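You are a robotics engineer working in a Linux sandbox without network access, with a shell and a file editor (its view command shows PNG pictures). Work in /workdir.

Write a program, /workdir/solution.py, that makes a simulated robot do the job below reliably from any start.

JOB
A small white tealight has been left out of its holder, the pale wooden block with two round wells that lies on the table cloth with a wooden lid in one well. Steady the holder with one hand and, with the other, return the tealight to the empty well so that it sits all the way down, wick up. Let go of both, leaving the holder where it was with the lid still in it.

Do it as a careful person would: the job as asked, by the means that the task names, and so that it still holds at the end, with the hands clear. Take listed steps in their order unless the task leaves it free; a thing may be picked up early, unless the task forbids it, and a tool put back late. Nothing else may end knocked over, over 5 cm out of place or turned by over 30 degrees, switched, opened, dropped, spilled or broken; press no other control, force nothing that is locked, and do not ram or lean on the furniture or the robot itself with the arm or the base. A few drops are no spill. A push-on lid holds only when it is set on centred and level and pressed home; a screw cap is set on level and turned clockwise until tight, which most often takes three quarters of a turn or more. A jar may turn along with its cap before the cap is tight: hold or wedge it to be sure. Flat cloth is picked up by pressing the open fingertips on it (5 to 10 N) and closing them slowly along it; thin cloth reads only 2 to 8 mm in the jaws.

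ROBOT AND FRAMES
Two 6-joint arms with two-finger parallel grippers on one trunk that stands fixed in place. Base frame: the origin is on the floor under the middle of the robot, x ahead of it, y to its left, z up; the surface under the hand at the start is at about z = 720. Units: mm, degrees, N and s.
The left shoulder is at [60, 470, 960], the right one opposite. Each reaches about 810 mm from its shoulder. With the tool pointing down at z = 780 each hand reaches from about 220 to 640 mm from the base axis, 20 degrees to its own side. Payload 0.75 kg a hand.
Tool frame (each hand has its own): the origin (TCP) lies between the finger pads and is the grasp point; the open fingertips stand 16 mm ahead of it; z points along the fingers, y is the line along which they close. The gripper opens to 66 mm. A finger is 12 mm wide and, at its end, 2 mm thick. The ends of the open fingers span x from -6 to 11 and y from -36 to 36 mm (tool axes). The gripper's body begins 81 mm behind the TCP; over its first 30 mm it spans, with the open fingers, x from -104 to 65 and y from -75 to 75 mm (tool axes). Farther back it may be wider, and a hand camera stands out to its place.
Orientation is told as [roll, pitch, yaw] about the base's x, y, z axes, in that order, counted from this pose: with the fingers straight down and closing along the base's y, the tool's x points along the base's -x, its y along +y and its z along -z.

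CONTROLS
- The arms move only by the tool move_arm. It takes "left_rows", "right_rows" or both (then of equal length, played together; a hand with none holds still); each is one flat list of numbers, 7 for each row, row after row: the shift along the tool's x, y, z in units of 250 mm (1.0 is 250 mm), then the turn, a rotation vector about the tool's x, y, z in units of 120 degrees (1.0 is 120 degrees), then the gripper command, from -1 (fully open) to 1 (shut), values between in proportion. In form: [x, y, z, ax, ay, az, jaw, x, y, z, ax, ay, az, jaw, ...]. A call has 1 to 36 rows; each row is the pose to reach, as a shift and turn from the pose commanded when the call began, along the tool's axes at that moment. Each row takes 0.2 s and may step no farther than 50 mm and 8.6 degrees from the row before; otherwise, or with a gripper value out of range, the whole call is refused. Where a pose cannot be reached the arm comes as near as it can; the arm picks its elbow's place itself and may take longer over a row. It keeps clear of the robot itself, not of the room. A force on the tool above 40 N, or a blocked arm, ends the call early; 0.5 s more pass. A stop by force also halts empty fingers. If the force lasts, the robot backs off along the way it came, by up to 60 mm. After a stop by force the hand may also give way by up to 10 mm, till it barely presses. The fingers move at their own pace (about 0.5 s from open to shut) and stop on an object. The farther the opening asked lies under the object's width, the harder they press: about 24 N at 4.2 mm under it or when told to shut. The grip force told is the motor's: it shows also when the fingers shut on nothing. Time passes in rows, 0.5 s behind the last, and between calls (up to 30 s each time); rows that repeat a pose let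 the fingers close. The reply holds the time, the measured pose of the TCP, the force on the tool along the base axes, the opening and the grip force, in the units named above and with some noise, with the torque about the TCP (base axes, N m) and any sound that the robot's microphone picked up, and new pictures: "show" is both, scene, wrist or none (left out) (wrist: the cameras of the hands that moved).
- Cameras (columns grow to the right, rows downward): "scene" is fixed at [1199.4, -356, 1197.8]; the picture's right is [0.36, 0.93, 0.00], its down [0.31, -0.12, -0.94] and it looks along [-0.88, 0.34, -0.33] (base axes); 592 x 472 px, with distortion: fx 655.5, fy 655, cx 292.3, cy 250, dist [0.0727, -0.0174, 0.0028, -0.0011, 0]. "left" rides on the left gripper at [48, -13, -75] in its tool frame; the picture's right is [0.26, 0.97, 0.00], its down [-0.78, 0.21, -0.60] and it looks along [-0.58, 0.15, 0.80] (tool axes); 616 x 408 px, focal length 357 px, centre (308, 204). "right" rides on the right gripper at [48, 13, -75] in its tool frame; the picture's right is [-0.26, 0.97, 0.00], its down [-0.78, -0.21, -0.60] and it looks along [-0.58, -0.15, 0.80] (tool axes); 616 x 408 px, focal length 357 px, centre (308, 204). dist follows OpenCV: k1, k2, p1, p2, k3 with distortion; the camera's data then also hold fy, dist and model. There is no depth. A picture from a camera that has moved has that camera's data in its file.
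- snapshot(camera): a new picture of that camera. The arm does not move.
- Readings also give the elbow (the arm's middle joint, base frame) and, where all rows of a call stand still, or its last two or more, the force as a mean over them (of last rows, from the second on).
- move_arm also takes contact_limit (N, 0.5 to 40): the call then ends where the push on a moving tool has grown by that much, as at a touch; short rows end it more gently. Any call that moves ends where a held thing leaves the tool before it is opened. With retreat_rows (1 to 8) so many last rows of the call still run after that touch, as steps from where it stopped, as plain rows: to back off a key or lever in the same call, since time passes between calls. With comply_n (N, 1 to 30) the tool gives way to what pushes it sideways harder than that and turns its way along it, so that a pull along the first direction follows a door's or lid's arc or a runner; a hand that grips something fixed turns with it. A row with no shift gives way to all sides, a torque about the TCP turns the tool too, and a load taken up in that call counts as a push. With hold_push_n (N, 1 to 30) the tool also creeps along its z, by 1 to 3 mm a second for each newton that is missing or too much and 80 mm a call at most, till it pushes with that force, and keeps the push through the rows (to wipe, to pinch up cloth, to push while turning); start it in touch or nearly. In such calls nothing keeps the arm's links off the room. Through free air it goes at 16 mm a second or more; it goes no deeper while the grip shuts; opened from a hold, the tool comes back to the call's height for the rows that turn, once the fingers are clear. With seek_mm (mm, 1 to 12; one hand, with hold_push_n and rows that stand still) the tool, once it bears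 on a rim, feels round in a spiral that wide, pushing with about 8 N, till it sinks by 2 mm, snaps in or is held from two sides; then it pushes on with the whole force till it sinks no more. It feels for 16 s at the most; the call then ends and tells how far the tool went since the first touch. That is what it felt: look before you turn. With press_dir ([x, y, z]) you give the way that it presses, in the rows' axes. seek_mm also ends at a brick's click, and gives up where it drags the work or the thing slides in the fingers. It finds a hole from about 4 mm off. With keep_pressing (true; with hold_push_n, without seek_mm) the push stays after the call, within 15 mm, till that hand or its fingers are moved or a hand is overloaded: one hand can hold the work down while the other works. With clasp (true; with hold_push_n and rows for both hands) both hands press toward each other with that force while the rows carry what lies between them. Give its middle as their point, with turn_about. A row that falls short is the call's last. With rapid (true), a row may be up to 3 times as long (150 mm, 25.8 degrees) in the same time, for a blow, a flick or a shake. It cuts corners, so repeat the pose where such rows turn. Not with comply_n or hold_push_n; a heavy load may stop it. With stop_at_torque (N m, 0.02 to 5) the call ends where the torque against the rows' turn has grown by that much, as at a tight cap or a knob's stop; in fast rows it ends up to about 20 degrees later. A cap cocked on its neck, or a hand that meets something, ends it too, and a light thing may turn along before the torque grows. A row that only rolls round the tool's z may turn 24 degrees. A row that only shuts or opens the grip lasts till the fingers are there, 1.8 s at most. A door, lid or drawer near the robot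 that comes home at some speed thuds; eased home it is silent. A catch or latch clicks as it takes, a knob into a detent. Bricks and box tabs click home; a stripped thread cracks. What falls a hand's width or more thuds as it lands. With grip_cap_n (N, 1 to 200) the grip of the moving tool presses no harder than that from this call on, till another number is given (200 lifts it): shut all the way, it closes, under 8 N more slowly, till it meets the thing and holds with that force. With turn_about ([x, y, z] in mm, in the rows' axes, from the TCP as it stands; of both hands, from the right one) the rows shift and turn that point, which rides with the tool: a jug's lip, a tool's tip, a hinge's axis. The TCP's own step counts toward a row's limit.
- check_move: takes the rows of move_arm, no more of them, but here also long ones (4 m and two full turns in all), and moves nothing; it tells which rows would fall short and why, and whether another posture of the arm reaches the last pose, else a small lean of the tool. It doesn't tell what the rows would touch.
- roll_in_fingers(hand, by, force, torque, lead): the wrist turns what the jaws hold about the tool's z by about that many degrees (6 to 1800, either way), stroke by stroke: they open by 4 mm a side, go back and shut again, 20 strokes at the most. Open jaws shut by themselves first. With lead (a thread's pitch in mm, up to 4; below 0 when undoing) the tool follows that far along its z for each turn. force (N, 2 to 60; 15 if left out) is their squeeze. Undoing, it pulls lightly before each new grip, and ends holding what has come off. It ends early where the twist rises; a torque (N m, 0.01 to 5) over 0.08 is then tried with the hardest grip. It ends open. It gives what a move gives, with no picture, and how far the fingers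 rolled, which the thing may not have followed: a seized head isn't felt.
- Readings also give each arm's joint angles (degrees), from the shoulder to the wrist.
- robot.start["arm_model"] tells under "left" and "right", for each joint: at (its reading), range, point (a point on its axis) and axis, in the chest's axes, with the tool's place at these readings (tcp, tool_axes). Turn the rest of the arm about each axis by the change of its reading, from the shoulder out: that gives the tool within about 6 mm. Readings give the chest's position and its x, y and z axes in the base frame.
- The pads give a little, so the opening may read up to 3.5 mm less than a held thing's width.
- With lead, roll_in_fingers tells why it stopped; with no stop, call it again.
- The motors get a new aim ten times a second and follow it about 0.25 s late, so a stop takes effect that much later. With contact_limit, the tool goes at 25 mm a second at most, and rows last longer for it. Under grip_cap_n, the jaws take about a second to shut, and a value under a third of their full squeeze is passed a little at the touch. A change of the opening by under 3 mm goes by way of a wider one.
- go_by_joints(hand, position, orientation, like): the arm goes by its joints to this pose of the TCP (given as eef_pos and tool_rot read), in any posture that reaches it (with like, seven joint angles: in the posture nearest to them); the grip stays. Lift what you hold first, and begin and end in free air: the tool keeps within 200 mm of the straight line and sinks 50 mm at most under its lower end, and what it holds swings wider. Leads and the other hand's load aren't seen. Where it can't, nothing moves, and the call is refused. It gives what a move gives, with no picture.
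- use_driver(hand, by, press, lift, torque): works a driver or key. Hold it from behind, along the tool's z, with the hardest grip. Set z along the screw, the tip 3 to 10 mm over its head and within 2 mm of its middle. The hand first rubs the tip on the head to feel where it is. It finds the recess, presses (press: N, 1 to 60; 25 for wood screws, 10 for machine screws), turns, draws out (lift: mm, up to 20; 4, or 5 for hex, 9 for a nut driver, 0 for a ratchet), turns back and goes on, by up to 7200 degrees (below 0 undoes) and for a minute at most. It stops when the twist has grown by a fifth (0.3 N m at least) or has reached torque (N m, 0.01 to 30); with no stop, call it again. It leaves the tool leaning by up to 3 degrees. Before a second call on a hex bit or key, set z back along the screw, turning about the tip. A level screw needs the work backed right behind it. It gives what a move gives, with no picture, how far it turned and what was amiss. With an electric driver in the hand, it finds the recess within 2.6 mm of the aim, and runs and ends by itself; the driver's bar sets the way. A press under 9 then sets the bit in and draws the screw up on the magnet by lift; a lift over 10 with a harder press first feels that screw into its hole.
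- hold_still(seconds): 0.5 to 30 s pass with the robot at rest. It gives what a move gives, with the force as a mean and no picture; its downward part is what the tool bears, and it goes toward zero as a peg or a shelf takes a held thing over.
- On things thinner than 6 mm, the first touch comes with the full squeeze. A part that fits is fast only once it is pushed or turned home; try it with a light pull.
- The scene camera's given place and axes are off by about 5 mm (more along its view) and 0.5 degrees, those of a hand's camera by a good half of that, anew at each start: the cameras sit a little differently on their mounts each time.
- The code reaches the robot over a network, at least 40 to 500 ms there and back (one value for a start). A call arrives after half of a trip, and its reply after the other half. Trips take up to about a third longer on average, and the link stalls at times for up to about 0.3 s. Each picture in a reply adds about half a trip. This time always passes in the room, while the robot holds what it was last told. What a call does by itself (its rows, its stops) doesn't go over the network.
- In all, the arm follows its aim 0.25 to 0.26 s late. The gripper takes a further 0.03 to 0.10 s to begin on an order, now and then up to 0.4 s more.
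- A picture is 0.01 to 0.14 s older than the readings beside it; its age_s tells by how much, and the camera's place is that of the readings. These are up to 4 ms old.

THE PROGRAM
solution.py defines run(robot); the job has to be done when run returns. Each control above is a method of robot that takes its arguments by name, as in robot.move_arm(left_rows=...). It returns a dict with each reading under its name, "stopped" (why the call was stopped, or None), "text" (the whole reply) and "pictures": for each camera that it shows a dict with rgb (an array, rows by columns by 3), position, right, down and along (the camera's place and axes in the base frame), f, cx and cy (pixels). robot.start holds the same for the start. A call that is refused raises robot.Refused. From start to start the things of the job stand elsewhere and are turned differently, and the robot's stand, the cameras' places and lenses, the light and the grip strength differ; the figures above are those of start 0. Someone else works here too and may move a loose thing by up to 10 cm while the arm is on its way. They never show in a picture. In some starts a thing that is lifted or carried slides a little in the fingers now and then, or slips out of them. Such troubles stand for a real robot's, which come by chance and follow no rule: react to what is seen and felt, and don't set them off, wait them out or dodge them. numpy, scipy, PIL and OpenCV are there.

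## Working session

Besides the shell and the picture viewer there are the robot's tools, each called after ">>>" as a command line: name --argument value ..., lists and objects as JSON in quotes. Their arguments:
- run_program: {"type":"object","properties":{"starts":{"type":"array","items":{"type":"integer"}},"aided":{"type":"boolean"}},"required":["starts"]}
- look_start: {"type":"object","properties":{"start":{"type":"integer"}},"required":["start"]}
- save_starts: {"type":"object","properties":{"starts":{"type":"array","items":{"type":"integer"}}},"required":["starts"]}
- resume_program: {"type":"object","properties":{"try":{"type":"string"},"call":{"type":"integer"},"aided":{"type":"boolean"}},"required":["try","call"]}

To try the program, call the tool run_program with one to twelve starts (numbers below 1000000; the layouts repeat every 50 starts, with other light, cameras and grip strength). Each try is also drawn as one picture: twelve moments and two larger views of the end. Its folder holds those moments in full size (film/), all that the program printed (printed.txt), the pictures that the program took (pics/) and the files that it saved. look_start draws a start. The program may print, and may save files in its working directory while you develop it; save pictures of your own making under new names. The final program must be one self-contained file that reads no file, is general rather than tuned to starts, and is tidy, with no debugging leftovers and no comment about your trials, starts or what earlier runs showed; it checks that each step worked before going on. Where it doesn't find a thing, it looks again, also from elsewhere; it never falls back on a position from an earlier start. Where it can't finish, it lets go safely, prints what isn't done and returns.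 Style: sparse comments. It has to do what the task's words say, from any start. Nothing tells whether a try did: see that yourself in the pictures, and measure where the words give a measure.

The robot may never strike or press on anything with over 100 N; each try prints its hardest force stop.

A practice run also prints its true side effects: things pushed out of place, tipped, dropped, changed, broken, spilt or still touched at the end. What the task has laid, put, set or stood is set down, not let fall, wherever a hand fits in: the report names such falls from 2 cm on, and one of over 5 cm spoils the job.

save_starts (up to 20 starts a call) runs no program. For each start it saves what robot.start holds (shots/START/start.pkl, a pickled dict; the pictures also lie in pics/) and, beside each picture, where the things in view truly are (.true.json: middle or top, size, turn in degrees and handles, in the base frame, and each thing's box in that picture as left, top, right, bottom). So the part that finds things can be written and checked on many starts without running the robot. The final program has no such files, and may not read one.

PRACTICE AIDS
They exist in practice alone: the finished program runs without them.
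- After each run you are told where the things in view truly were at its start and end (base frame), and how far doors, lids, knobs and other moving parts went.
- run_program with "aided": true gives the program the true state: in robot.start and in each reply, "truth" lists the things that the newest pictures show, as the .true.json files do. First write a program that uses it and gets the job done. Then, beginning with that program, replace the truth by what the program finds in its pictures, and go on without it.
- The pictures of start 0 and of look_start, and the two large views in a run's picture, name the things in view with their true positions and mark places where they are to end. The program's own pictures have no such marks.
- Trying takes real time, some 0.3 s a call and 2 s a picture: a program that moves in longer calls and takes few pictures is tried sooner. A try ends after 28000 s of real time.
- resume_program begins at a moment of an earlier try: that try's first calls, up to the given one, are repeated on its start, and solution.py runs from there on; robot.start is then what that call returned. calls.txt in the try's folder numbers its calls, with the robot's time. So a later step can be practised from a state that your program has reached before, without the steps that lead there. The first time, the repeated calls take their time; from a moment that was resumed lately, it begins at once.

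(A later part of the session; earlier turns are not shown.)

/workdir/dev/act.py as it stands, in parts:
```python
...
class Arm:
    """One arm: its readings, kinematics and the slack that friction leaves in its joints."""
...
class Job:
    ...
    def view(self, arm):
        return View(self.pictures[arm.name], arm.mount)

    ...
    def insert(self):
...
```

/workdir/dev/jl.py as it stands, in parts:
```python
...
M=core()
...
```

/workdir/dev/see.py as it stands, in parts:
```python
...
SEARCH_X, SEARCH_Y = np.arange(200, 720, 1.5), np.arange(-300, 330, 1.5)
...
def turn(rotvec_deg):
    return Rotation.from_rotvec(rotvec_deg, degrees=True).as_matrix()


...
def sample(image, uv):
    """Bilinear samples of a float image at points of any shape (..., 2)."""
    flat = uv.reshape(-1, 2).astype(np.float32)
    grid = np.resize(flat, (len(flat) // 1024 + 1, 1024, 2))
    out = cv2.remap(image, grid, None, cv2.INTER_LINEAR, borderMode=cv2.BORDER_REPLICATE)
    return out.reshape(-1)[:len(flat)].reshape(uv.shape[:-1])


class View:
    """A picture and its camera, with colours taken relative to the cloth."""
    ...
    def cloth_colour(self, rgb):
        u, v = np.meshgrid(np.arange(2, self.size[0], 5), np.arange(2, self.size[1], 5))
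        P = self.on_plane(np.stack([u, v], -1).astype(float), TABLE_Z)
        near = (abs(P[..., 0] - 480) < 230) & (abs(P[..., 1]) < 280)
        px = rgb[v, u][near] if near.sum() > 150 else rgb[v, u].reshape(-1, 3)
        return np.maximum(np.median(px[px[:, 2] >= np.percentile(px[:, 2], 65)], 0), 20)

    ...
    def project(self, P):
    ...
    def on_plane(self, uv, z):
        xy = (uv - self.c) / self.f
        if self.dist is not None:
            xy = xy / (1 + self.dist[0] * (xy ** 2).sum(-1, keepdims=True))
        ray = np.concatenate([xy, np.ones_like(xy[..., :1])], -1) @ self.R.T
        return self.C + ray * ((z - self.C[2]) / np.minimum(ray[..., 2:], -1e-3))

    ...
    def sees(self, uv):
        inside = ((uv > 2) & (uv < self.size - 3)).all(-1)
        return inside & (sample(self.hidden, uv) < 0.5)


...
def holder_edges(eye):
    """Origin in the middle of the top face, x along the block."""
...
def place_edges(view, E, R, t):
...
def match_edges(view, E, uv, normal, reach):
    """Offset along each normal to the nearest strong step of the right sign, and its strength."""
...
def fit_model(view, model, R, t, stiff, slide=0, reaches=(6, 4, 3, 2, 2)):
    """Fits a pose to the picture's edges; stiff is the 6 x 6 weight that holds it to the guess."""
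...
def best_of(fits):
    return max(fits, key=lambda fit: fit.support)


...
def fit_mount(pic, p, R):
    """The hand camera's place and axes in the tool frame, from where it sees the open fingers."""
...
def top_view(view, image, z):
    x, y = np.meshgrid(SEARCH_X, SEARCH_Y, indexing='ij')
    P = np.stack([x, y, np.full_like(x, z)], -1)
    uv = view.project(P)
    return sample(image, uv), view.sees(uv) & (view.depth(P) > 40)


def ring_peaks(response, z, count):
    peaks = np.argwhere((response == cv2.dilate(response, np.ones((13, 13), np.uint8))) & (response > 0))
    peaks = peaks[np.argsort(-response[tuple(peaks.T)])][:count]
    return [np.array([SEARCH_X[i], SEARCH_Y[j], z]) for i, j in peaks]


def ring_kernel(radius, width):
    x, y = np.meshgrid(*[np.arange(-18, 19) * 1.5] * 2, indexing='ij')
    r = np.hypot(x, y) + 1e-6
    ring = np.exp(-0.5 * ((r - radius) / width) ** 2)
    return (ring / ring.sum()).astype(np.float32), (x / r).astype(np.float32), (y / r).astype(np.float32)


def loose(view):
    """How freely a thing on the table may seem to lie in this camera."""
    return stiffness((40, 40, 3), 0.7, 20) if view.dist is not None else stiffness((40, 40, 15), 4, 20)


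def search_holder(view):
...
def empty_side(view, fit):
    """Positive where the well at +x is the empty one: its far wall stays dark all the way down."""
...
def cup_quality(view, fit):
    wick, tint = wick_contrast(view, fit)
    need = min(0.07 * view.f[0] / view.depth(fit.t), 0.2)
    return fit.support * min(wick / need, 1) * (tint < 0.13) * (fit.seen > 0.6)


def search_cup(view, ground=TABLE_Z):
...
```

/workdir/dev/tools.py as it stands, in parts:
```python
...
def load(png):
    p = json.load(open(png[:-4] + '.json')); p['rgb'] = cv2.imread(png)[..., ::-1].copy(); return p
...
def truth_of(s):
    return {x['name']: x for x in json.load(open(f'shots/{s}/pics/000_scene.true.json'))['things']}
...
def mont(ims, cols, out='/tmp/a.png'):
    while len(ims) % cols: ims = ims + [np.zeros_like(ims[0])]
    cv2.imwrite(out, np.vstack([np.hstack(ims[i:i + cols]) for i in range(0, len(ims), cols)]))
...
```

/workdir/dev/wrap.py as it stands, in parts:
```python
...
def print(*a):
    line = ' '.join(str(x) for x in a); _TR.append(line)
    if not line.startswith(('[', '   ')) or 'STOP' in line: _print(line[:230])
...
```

View /workdir/runs/028_start37/pics/000_scene.png

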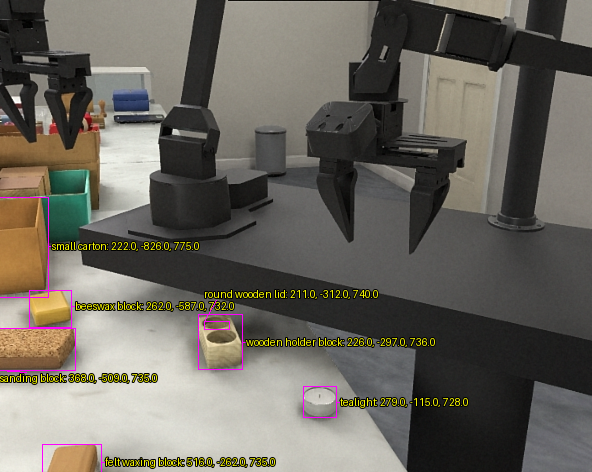

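View /workdir/runs/028_start37/pics/000_right.png

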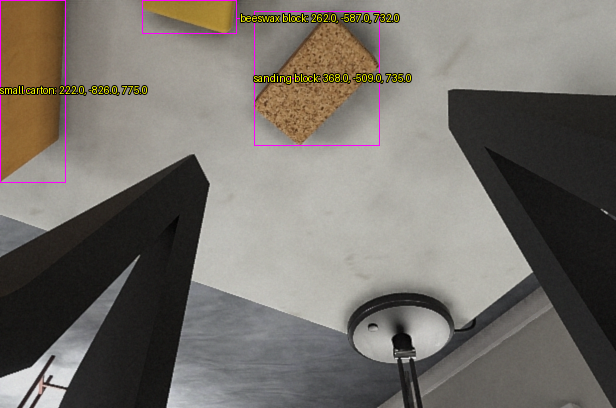

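View /workdir/runs/028_start37/pics/000_left.png

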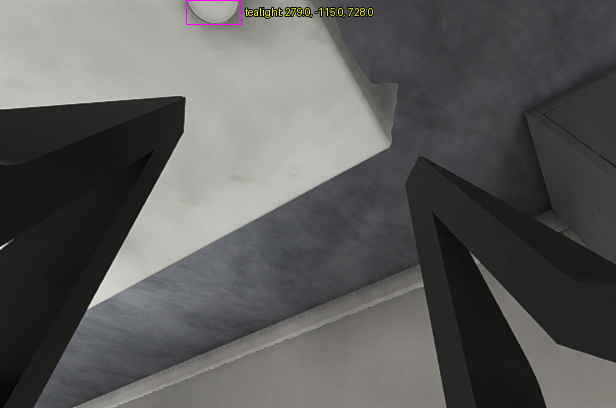

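```bash
cd /workdir && cat dev/x6.py; ls runs/027_start37/pics; cat dev/jl.py | head -30
python3 - <<'E'
import sys; sys.path.insert(0,'dev')
from jl import *
import glob
for s in (37,87,137,187):
    st=pickle.load(open(f'shots/{s}/start.pkl','rb'))
    print(s, st['left_eef_pos'], st['right_eef_pos'], st['pictures']['scene']['position'], [ (k,v.get('centre')) for k,v in truth_of(s).items() if k in('tealight','wooden holder block')])
st=pickle.load(open('shots/37/start.pkl','rb'))
V=M.View(st['pictures']['left'])
print(V.on_plane(np.array([[390,148.],[330,30],[92,308],[560,150]]),720))
print(V.on_plane(np.array([[530,115.],[610,75]]),0),V.on_plane(np.array([[530,115.],[610,75]]),500))
V=M.View(st['pictures']['scene'])
print(V.on_plane(np.array([[405,468.],[310,350]]),720))
fs=sorted(glob.glob('runs/027_start37/pics/*right.png'))
mont([cv2.imread(f) for f in fs],2)
E
```

```text
def run(robot):
    job=Job(robot); L,Rt=job.arms
    np.set_printoptions(precision=1,suppress=True)
    job.go(L,np.array([330,170,1010.]),DOWN,35,look=True)
    job.go(Rt,np.array([340,-250,900.]),turn(45*UP)@lean(-20),35,look=True)
    H=Fit(turn(45*UP),np.array([226,-297,753.8]))
    def chk(arm,poses):
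        rows=[np.r_[arm.R.T@(p-arm.p),turn_of(arm.R.T@R)] for p,R in poses]
        return robot.check_move(**{arm.name+'_rows':arm.encode(rows)})
    first=True
    for g in (-20,0,20):
        for tilt in (0,-10,-15,-20,-25,-30,-40):
            R=H.R@lean(tilt); p=H.t+H.R@[g,0,-20]-R@[4,0,16.25]
            r=chk(Rt,[(p+[30,30,60],R),(p+[0,0,30],R),(p,R)])
            if first: print({k:v for k,v in r.items()}); first=False
            print(g,tilt,p,'room %.0f'%room_to_trunk(p,R),Rt.posture(p,R),r['text'].replace('\n',' ')[:330])
    for yaw in (90,70):
      for tilt in (-15,-25,-35):
        R=turn(yaw*UP)@lean(tilt); p=np.array([400,-90,733.8])-R@[4,0,16.25]
        print('work',yaw,tilt,'%.0f'%Rt.stretch(p,R),Rt.posture(p,R),chk(Rt,[(p+[0,0,30],R),(p,R)])['text'].replace('\n',' ')[:250])
    job.go(Rt,np.array([330,-170,1010.]),DOWN,35,look=True)
    robot.snapshot(camera='scene')
000_left.json
000_left.png
000_right.json
000_right.png
000_scene.json
000_scene.png
001_left.json
001_left.png
002_right.json
002_right.png
032_right.json
032_right.png
034_scene.json
034_scene.png
import sys; sys.path.insert(0,'dev'); sys.path.insert(0,'.')
from tools import *
import importlib.util
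def core():
    src=open('dev/see.py').read()+open('dev/act.py').read(); import types; m=types.ModuleType('core'); exec(src,m.__dict__); return m
M=core()
def joint_log(run,name):
    st,log=pickle.load(open(run+'/log.pkl','rb')); A=M.Arm(name,st); p,R=A.p.copy(),A.R.copy(); out=[]; q0=A.q.copy()
    for n,(fn,kw,r) in enumerate(log,1):
        if name+'_eef_pos' not in r: continue
        moved=name+'_rows' in kw
        if moved:
            row=np.array(kw[name+'_rows'][-7:]); p,R=p+R@row[:3]*250,R@M.turn(row[3:6]*120)
        A.read(r); d=np.r_[p-A.p,M.turn_of(R@A.R.T)]
        e=np.linalg.solve(A.jacobian(A.q),d); e=np.linalg.solve(A.jacobian(A.q+e/2),d)
        tau=A.jacobian(A.q).T@np.r_[np.array(r[name+'_contact_force'])*1e-3,np.radians(r[name+'_ft_torque'])]*57.3
        out.append(dict(n=n,moved=moved,q=A.q.copy(),dq=A.q-q0,e=e,d=d,tau=tau,F=np.array(r[name+'_contact_force']),stopped=r['stopped'],p=A.p.copy())); q0=A.q.copy()
    return out
if __name__=='__main__':
    np.set_printoptions(precision=2,suppress=True,linewidth=220,formatter={'float':lambda x:f'{x:6.2f}'})
    for o in joint_log(sys.argv[1],sys.argv[2]):
        if o['moved'] and int(sys.argv[3])<=o['n']<=int(sys.argv[4]): print(f"{o['n']:3d}",'dq',o['dq'],'e',o['e'],'tau',o['tau'])
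37 [285.0, -49.4, 952.1] [311.4, -486.8, 1013.5] [ 856.3  168.4 1152.5] [('wooden holder block', [226.0, -297.0, 736.0]), ('tealight', [279.0, -115.0, 728.0])]
87 [288.3, -19.7, 919.0] [273.9, -408.1, 994.5] [ 904.2 -210.8 1133.6] [('wooden holder block', [226.0, -297.0, 736.0]), ('tealight', [279.0, -115.0, 728.0])]
137 [288.5, -22.5, 963.5] [314.1, -360.7, 970.5] [ 851.2 -196.5 1167.4] [('wooden holder block', [226.0, -297.0, 736.0]), ('tealight', [279.0, -115.0, 728.0])]
187 [287.6, -29.4, 919.1] [307.7, -369.4, 987.3] [ 658.3  334.8 1144.7] [('wooden holder block', [226.0, -297.0, 736.0]), ('tealight', [279.0, -115.0, 728.0])]
[[ 371.5    59.08  720.  ]
 [ 286.48  -27.33  720.  ]
 [ 695.48 -237.94  720.  ]
 [ 332.3   221.42  720.  ]]
[[475.77 720.13   0.  ]
 [312.79 870.04   0.  ]] [[359.47 338.47 500.  ]
 [275.84 415.4  500.  ]]
[[ 335.36    5.35  720.  ]
 [ 169.29 -192.46  720.  ]]
```

View /tmp/a.png

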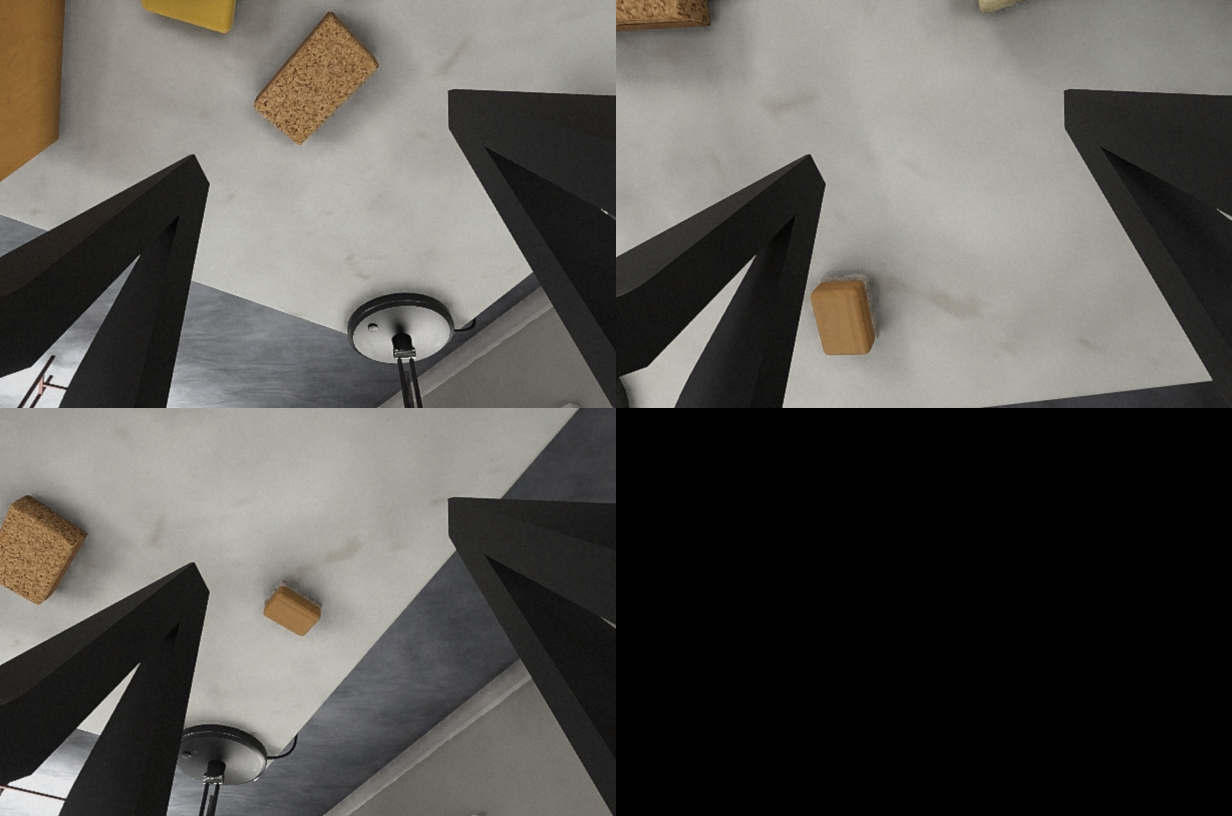

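>>> save_starts --starts '[537,587,637,687,737,787,837,887]'

```text
shots/537: start.pkl, pics/000_scene.true.json, pics/000_right.true.json, pics/000_left.true.json
shots/587: start.pkl, pics/000_scene.true.json, pics/000_right.true.json, pics/000_left.true.json
shots/637: start.pkl, pics/000_scene.true.json, pics/000_right.true.json, pics/000_left.true.json
shots/687: start.pkl, pics/000_scene.true.json, pics/000_right.true.json, pics/000_left.true.json
shots/737: start.pkl, pics/000_scene.true.json, pics/000_right.true.json, pics/000_left.true.json
shots/787: start.pkl, pics/000_scene.true.json, pics/000_right.true.json, pics/000_left.true.json
shots/837: start.pkl, pics/000_scene.true.json, pics/000_right.true.json, pics/000_left.true.json
shots/887: start.pkl, pics/000_scene.true.json, pics/000_right.true.json, pics/000_left.true.json
```

```bash
cd /workdir && python3 - <<'E'
import sys; sys.path.insert(0,'dev')
from jl import *
ims=[]
for s in (87,137,187,537,587,637,687,737,787,837,887,37):
    st=pickle.load(open(f'shots/{s}/start.pkl','rb'))
    print(s, st['left_eef_pos'], st['right_eef_pos'], st['pictures']['scene']['position'], [ (k,v.get('centre')) for k,v in truth_of(s).items() if k in('tealight','wooden holder block')])
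    p=st['pictures']['scene']; V=M.View(p); im=np.ascontiguousarray(p['rgb'][...,::-1])
    for P in ([400,-90,720],[400,-44,720],[400,-136,720],[400,-300,720]):
        cv2.circle(im,tuple(np.round(V.project(np.array(P,float))).astype(int)),4,(0,0,255),-1)
    cv2.putText(im,str(s),(4,24),0,.8,(255,0,255),2)
    ims.append(cv2.resize(im,(480,380)))
mont(ims,4)
E
```

```text
87 [288.3, -19.7, 919.0] [273.9, -408.1, 994.5] [ 904.2 -210.8 1133.6] [('wooden holder block', [226.0, -297.0, 736.0]), ('tealight', [279.0, -115.0, 728.0])]
137 [288.5, -22.5, 963.5] [314.1, -360.7, 970.5] [ 851.2 -196.5 1167.4] [('wooden holder block', [226.0, -297.0, 736.0]), ('tealight', [279.0, -115.0, 728.0])]
187 [287.6, -29.4, 919.1] [307.7, -369.4, 987.3] [ 658.3  334.8 1144.7] [('wooden holder block', [226.0, -297.0, 736.0]), ('tealight', [279.0, -115.0, 728.0])]
537 [288.7, -11.1, 918.8] [318.2, -462.3, 1051.9] [ 795.2  349.3 1081.8] [('wooden holder block', [226.0, -297.0, 736.0]), ('tealight', [279.0, -115.0, 728.0])]
587 [289.3, -3.0, 941.5] [305.3, -476.9, 1010.7] [ 619.5  456.1 1119.7] [('wooden holder block', [226.0, -297.0, 736.0]), ('tealight', [279.0, -115.0, 728.0])]
637 [284.5, -50.0, 918.4] [329.7, -456.8, 964.7] [ 241.8 -906.1 1079.6] [('wooden holder block', [226.0, -297.0, 736.0]), ('tealight', [279.0, -115.0, 728.0])]
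687 [287.3, -32.2, 918.6] [248.4, -380.8, 1050.8] [ 902.2  -79.7 1115.3] [('wooden holder block', [226.0, -297.0, 736.0]), ('tealight', [279.0, -115.0, 728.0])]
737 [289.0, -17.1, 973.4] [347.7, -407.3, 1042.0] [ 866.   207.1 1055.8] [('wooden holder block', [226.0, -297.0, 736.0]), ('tealight', [279.0, -115.0, 728.0])]
787 [289.2, -7.3, 919.7] [376.3, -396.0, 1045.8] [ 291.   540.5 1146.4] [('wooden holder block', [226.0, -297.0, 736.0]), ('tealight', [279.0, -115.0, 728.0])]
837 [286.0, -42.8, 918.7] [258.2, -367.3, 948.6] [ 714.6  298.9 1043.9] [('wooden holder block', [226.0, -297.0, 736.0]), ('tealight', [279.0, -115.0, 728.0])]
887 [353.4, -14.0, 953.8] [287.9, -345.5, 957.1] [ 476.  -754.5 1102.5] [('wooden holder block', [226.0, -297.0, 736.0]), ('tealight', [279.0, -115.0, 728.0])]
37 [285.0, -49.4, 952.1] [311.4, -486.8, 1013.5] [ 856.3  168.4 1152.5] [('wooden holder block', [226.0, -297.0, 736.0]), ('tealight', [279.0, -115.0, 728.0])]
```

View /tmp/a.png

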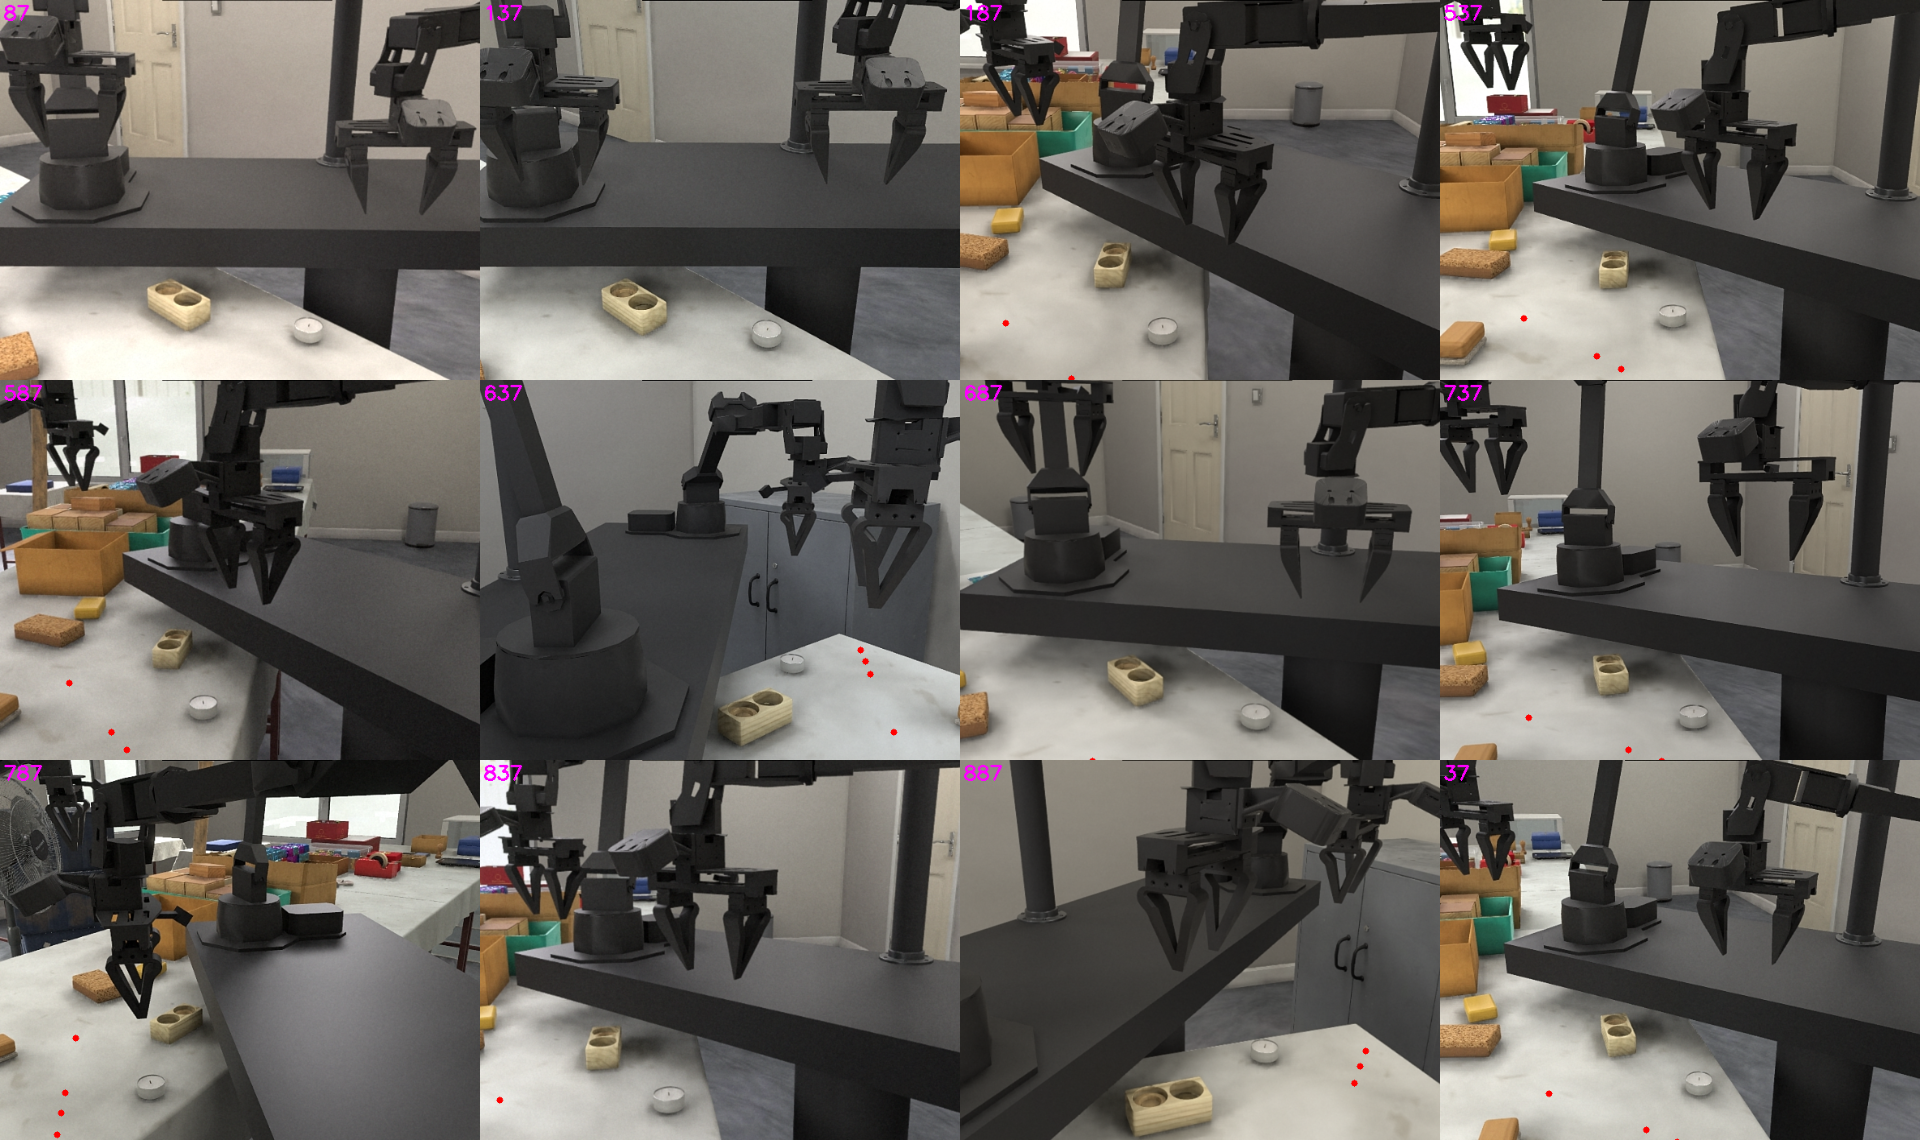

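```bash
cd /workdir && sed -i 's/^SEARCH_X, SEARCH_Y = .*/SEARCH_X, SEARCH_Y = np.arange(140, 720, 1.5), np.arange(-450, 450, 1.5)/' dev/see.py && cat > dev/t20.py <<'E'
import sys; sys.path.insert(0,'dev')
from jl import *
import time
from multiprocessing import Pool
def one(s):
    st=pickle.load(open(f'shots/{s}/start.pkl','rb')); T=truth_of(s)
    t0=time.time(); V=M.View(st['pictures']['scene']); h=M.search_holder(V); c=M.search_cup(V); t1=time.time()-t0
    H=np.array(T['wooden holder block']['centre'])+[0,0,17.8] if 'wooden holder block' in T else np.full(3,np.nan)
    C=np.array(T['tealight']['centre'])+[0,0,8] if 'tealight' in T else np.full(3,np.nan)
    w=np.array(T['block']['top'])-H if 'block' in T else np.zeros(3)
    side=None if h is None else M.empty_side(V,h)*np.sign(h.R[:2,0]@w[:2])
    ms=[]
    for n in ('left','right'):
        A=M.Arm(n,st); ms.append(M.fit_mount(st['pictures'][n],A.p,A.R)[2])
    return f"{s:4d} H {None if h is None else (h.t-H).round(0)} {0 if h is None else h.support:.2f} side {side and round(float(side),2)} C {None if c is None else (c.t-C).round(0)} {0 if c is None else M.cup_quality(V,c):.2f} mount {np.round(ms,2)} {t1:.1f}s y {st['left_eef_pos'][1]:.0f} {st['right_eef_pos'][1]:.0f}"
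if __name__=='__main__':
    with Pool(4) as p:
        for l in p.map(one,sorted(map(int,os.listdir('shots')))): print(l)
E
python3 dev/t20.py; nproc
```

```text
   0 H [-13.  -6.  -5.] 1.00 side 0.33 C [-10.  -8.  -0.] 0.63 mount [1.   0.99] 1.2s y 147 -188
   1 H [25.  2.  0.] 1.00 side 0.35 C [25.  5.  1.] 0.89 mount [0.96 1.  ] 1.2s y 134 -227
   2 H [ 0.  5. -6.] 1.00 side 0.35 C [-1. -1. -1.] 0.94 mount [1. 1.] 0.9s y 135 -175
   3 H [-10.   1.  -7.] 0.99 side 0.42 C [-3.  1. -1.] 0.90 mount [1.   0.97] 1.2s y 172 -219
   4 H [-11.   5.  -9.] 1.00 side 0.33 C [ 0.  7. -3.] 0.89 mount [0.97 1.  ] 1.1s y 150 -135
   5 H [ 3.  1. -8.] 0.90 side 0.38 C [ 9.  3. -1.] 0.88 mount [1.   0.97] 0.7s y 328 -64
   6 H [ 0.  3. -3.] 1.00 side 0.29 C [ 3.  4. -0.] 0.75 mount [1. 1.] 1.2s y 114 -246
   7 H [ -9. -13.  -6.] 1.00 side 0.32 C [-5. -7. -1.] 0.92 mount [1. 1.] 1.1s y 128 -133
   8 H [-4. -4. -9.] 1.00 side 0.38 C [ 5. -6. -3.] 0.89 mount [0.99 0.97] 1.0s y 73 -224
   9 H [-8.  1. -8.] 1.00 side 0.38 C [-3. -2. -2.] 0.93 mount [1. 1.] 0.9s y 141 -146
  10 H [-15.  16.  -1.] 1.00 side 0.35 C [-14.  19.   1.] 0.93 mount [1. 1.] 1.1s y 120 -162
  11 H [ 2. -0. -2.] 0.99 side 0.26 C [2. 5. 0.] 0.94 mount [1. 1.] 0.6s y 89 -202
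  12 H [-3. -1. -5.] 1.00 side 0.39 C [-0. -1. -1.] 0.90 mount [1.   0.97] 0.7s y 153 -136
  13 H [-15.   5.  -7.] 1.00 side 0.38 C [-10.   7.  -2.] 0.92 mount [1. 1.] 0.9s y 140 -134
  14 H [-2.  4. -9.] 1.00 side 0.38 C [ 4. -2. -2.] 0.89 mount [1. 1.] 0.7s y 136 -174
  15 H [ 1.  2. -8.] 1.00 side 0.38 C [ 4.  1. -2.] 0.91 mount [1. 1.] 0.6s y 145 -107
  16 H [-10. -13.   1.] 1.00 side 0.34 C [-12. -13.   2.] 0.92 mount [0.97 1.  ] 0.9s y 86 -152
  17 H [-6. -2. -5.] 1.00 side 0.4 C [-4. -3. -0.] 0.92 mount [1. 1.] 1.1s y 124 -130
  18 H [-7. -1. -1.] 1.00 side 0.4 C [-7.  1.  1.] 0.91 mount [1. 1.] 0.9s y 210 -96
  19 H [-20.  -5.  -4.] 0.99 side 0.31 C [-14.   1.   1.] 0.89 mount [1. 1.] 1.1s y 300 -59
  37 H [ 2. -7. -3.] 0.97 side 0.2 C [ 3. -6. -1.] 0.94 mount [0.99 0.99] 0.7s y -49 -487
  87 H [-12.  -6.  -3.] 0.91 side 0.25 C [-7. -5. -0.] 0.87 mount [0.99 1.  ] 0.4s y -20 -408
 137 H [-13.  -5.  -4.] 0.94 side 0.27 C [-7. -5. -1.] 0.95 mount [0.99 1.  ] 0.8s y -22 -361
 187 H [-15. -12.  -1.] 0.98 side 0.21 C [-10.  -7.   1.] 0.95 mount [1.   0.96] 1.1s y -29 -369
 537 H [-16. -16.   1.] 0.90 side 0.2 C [-13. -11.   2.] 0.92 mount [1.   0.97] 0.5s y -11 -462
 587 H [-3.  3. -3.] 0.92 side 0.17 C [-2.  7.  0.] 0.92 mount [0.95 1.  ] 0.9s y -3 -477
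 637 H [ 4.  1. -7.] 0.87 side 0.16 C [ 3. -9. -2.] 0.88 mount [0.99 0.99] 0.7s y -50 -457
 687 H [-3. -6. -5.] 0.89 side 0.23 C [ 2. -4. -1.] 0.93 mount [0.99 0.99] 0.6s y -32 -381
 737 H None 0.00 side None C [18. 10. -2.] 0.81 mount [0.99 0.94] 0.9s y -17 -407
 787 H [ 4. -2. -5.] 0.89 side 0.18 C [ 4. -2. -2.] 0.91 mount [1.   0.96] 0.6s y -7 -396
 837 H [  0. -12.  -5.] 0.91 side 0.16 C [ 1. -9. -1.] 0.92 mount [0.99 1.  ] 0.7s y -43 -367
 887 H [-8.  2. -6.] 0.87 side 0.24 C [-5. -4. -1.] 0.81 mount [0.97 0.99] 0.4s y -14 -346
2
```

```bash
cd /workdir && python3 - <<'E'
import sys; sys.path.insert(0,'dev')
from jl import *
ims=[]
for s in (737,837,637,587):
    st=pickle.load(open(f'shots/{s}/start.pkl','rb')); p=st['pictures']['scene']; view=V=M.View(p)
    z=753.8
    light, valid = M.top_view(view, view.light, z)
    warm, _ = M.top_view(view, view.warm, z)
    gx, gy = np.gradient(cv2.GaussianBlur(light, (0, 0), 1))
    norm = valid * (warm > 0.06) / (np.hypot(gx, gy) + 0.02)
    ring, cx, cy = M.ring_kernel(M.WELL_R, 2.0)
    wells = cv2.filter2D(gx * norm, -1, ring * cx) + cv2.filter2D(gy * norm, -1, ring * cy)
    print(s, V.cloth_colour(np.asarray(p['rgb'],np.float32)))
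    for well in M.ring_peaks(wells, z, 5):
        angles = np.radians(np.arange(0, 360, 5))
        ways = np.c_[np.cos(angles), np.sin(angles), 0 * angles]
        others = (well + 44 * ways)[:, :2] - [M.SEARCH_X[0], M.SEARCH_Y[0]]
        k = np.argmax(M.sample(wells, others[:, ::-1] / 1.5))
        fit = M.fit_model(view, M.holder_edges, M.turn(np.degrees(angles[k]) * M.UP), well + 22 * ways[k], M.loose(view), reaches=(9, 7, 5, 4, 3, 2, 2))
        print('  ',well, k*5, fit.t, round(fit.support,2), round(fit.seen,2), round(M.empty_side(V,fit),2))
    c=V.project(np.array([226,-297,745.])).astype(int)
    im=np.ascontiguousarray(p['rgb'][...,::-1]).copy(); im2=im.copy(); im2[V.hidden>0]=(255,0,0)
    ims+= [cv2.resize(cv2.getRectSubPix(i,(140,110),tuple(map(float,c))),None,fx=3,fy=3,interpolation=cv2.INTER_CUBIC) for i in (im,im2)]
mont(ims,4)
E
```

```text
737 [189. 187. 180.]
   [ 275.  -258.   753.8] 220 [ 248.25 -280.65  748.01] 0.69 0.96 -0.16
   [ 530.  -235.5  753.8] 70 [ 534.62 -214.29  754.14] 0.46 0.37 0.0
   [ 242.  -286.5  753.8] 40 [ 248.21 -280.69  747.98] 0.69 0.96 0.16
   [ 392.  -387.   753.8] 10 [ 413.78 -383.22  753.72] 0.28 0.94 0.09
   [ 317.  -274.5  753.8] 160 [ 285.87 -277.69  752.77] 0.3 0.95 0.21
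837 [213. 211. 204.]
   [ 251.  -283.5  753.8] 225 [ 226.39 -308.63  748.66] 0.91 0.92 -0.16
   [ 221.  -313.5  753.8] 45 [ 226.42 -308.58  748.68] 0.9 0.92 0.16
   [ 240.5 -235.5  753.8] 280 [ 235.51 -268.12  751.71] 0.62 0.68 0.0
   [ 255.5 -217.5  753.8] 225 [ 241.45 -230.96  753.66] 0.31 0.5 0.0
   [ 312.5 -204.   753.8] 180 [ 283.02 -211.29  753.4 ] 0.35 0.79 0.0
637 [189. 191. 189.]
   [ 245.  -294.   753.8] 230 [ 229.67 -296.07  746.59] 0.86 0.91 -0.16
   [ 216.5 -325.5  753.8] 45 [ 229.66 -296.01  746.56] 0.87 0.91 0.16
   [ 194.  -363.   753.8] 60 [ 203.46 -339.49  752.08] 0.53 0.68 -0.31
   [ 261.5 -366.   753.8] 240 [ 249.5  -385.09  754.13] 0.2 0.75 -0.16
   [ 290.  -312.   753.8] 160 [ 260.72 -305.08  751.42] 0.43 1.0 0.41
587 [184. 180. 173.]
   [ 242.  -271.5  753.8] 225 [ 222.57 -293.57  750.33] 0.92 0.93 -0.17
   [ 213.5 -303.   753.8] 50 [ 222.59 -293.51  750.35] 0.92 0.93 0.17
   [ 356.  -408.   753.8] 70 [ 363.51 -388.63  753.75] 0.3 1.0 0.04
   [ 417.5 -450.   753.8] 270 [ 408.58 -484.14  753.11] 0.31 1.0 -0.32
   [ 228.5 -225.   753.8] 285 [ 233.88 -252.59  752.5 ] 0.53 0.79 -0.01
```

View /tmp/a.png

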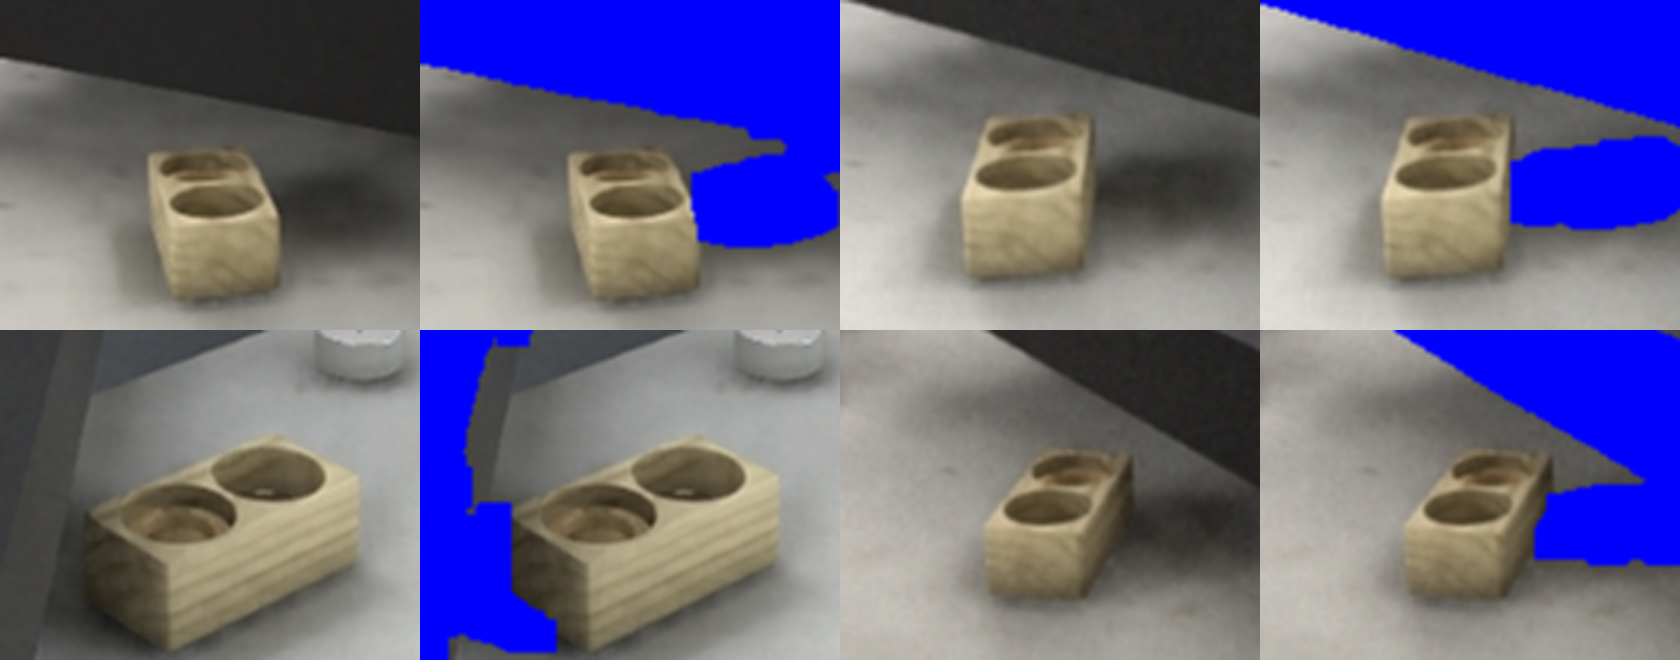

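```bash
cd /workdir && python3 - <<'E'
import sys; sys.path.insert(0,'dev')
from jl import *
from pic import overlay
def levels(view, fit):
    eye = fit.R.T @ (view.C - fit.t); out=[]
    for s in (1, -1):
        g = np.mgrid[-17:17.1:1, -17:17.1:1].reshape(2, -1).T
        g = g[np.hypot(*g.T) < 17]
        lid = np.c_[g + [s * 22, 0], np.full(len(g), -8.0)]
        mouth = lid + (eye - lid) * (8 / (eye[2] + 8))
        uv = view.project(lid[np.hypot(mouth[:, 0] - s * 22, mouth[:, 1]) < 18] @ fit.R.T + fit.t)
        uv = uv[view.sees(uv)]
        out.append((np.mean(M.sample(view.light, uv)),np.mean(M.sample(view.red, uv))))
    return np.array(out)
ims=[]
for s in sorted(map(int,os.listdir('shots'))):
    st=pickle.load(open(f'shots/{s}/start.pkl','rb')); p=st['pictures']['scene']; V=M.View(p); T=truth_of(s)
    H=np.array(T['wooden holder block']['centre'])+[0,0,17.8]; yaw=T['wooden holder block']['yaw']+180
    fit=M.best_of(M.fit_model(V,M.holder_edges,M.turn(yaw*M.UP),H,M.loose(V),slide=sl,reaches=(9,7,5,4,3,2,2)) for sl in (0,25))
    L=levels(V,fit); l=L@[1,2]
    if s%3==0 or s>20: print(s,round(fit.support,2),L.ravel(),round(l[1]-l[0],2),round((l[1]-l[0])/l.sum(),3))
    if s in(737,887):
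        E=M.holder_edges(fit.R.T@(V.C-fit.t)); P,uv,nn=M.place_edges(V,E,fit.R,fit.t); off,stg=M.match_edges(V,E,uv,nn,2)
        c=np.round(V.project(fit.t-10*M.UP)); o=c-[70,55]; z=7
        im=cv2.warpAffine(np.ascontiguousarray(p['rgb'][...,::-1]),np.array([[z,0,-o[0]*z],[0,z,-o[1]*z]],float),(140*z,110*z),flags=cv2.INTER_CUBIC)
        for u,f,g in zip(uv,off,stg): cv2.circle(im,tuple(np.round((u-o)*z).astype(int)),3,(255,0,0) if g<.02 else (0,255,0) if abs(f)<1 else (0,0,255),-1)
        ims.append(im)
mont(ims,2)
E
```

```text
0 1.0 [0.43 0.05 0.65 0.11] 0.33 0.236
3 0.99 [0.38 0.04 0.65 0.11] 0.42 0.316
6 1.0 [0.45 0.05 0.64 0.1 ] 0.29 0.206
9 1.0 [0.44 0.05 0.7  0.12] 0.38 0.255
12 1.0 [0.4  0.05 0.67 0.11] 0.39 0.276
15 1.0 [0.4  0.05 0.67 0.11] 0.38 0.275
18 1.0 [0.4  0.05 0.68 0.11] 0.4 0.282
37 0.97 [0.4  0.05 0.52 0.09] 0.2 0.166
87 0.91 [0.38 0.05 0.54 0.1 ] 0.25 0.21
137 0.94 [0.4  0.05 0.56 0.1 ] 0.27 0.216
187 0.98 [0.37 0.06 0.5  0.1 ] 0.21 0.18
537 0.9 [0.41 0.06 0.54 0.09] 0.2 0.156
587 0.92 [0.38 0.06 0.48 0.1 ] 0.17 0.144
637 0.87 [0.39 0.05 0.48 0.09] 0.16 0.144
687 0.89 [0.38 0.05 0.53 0.09] 0.23 0.196
737 0.71 [0.42 0.06 0.52 0.09] 0.16 0.133
787 0.89 [0.36 0.05 0.46 0.09] 0.18 0.16
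837 0.91 [0.4  0.06 0.49 0.09] 0.16 0.136
887 0.87 [0.36 0.05 0.51 0.09] 0.24 0.211
```

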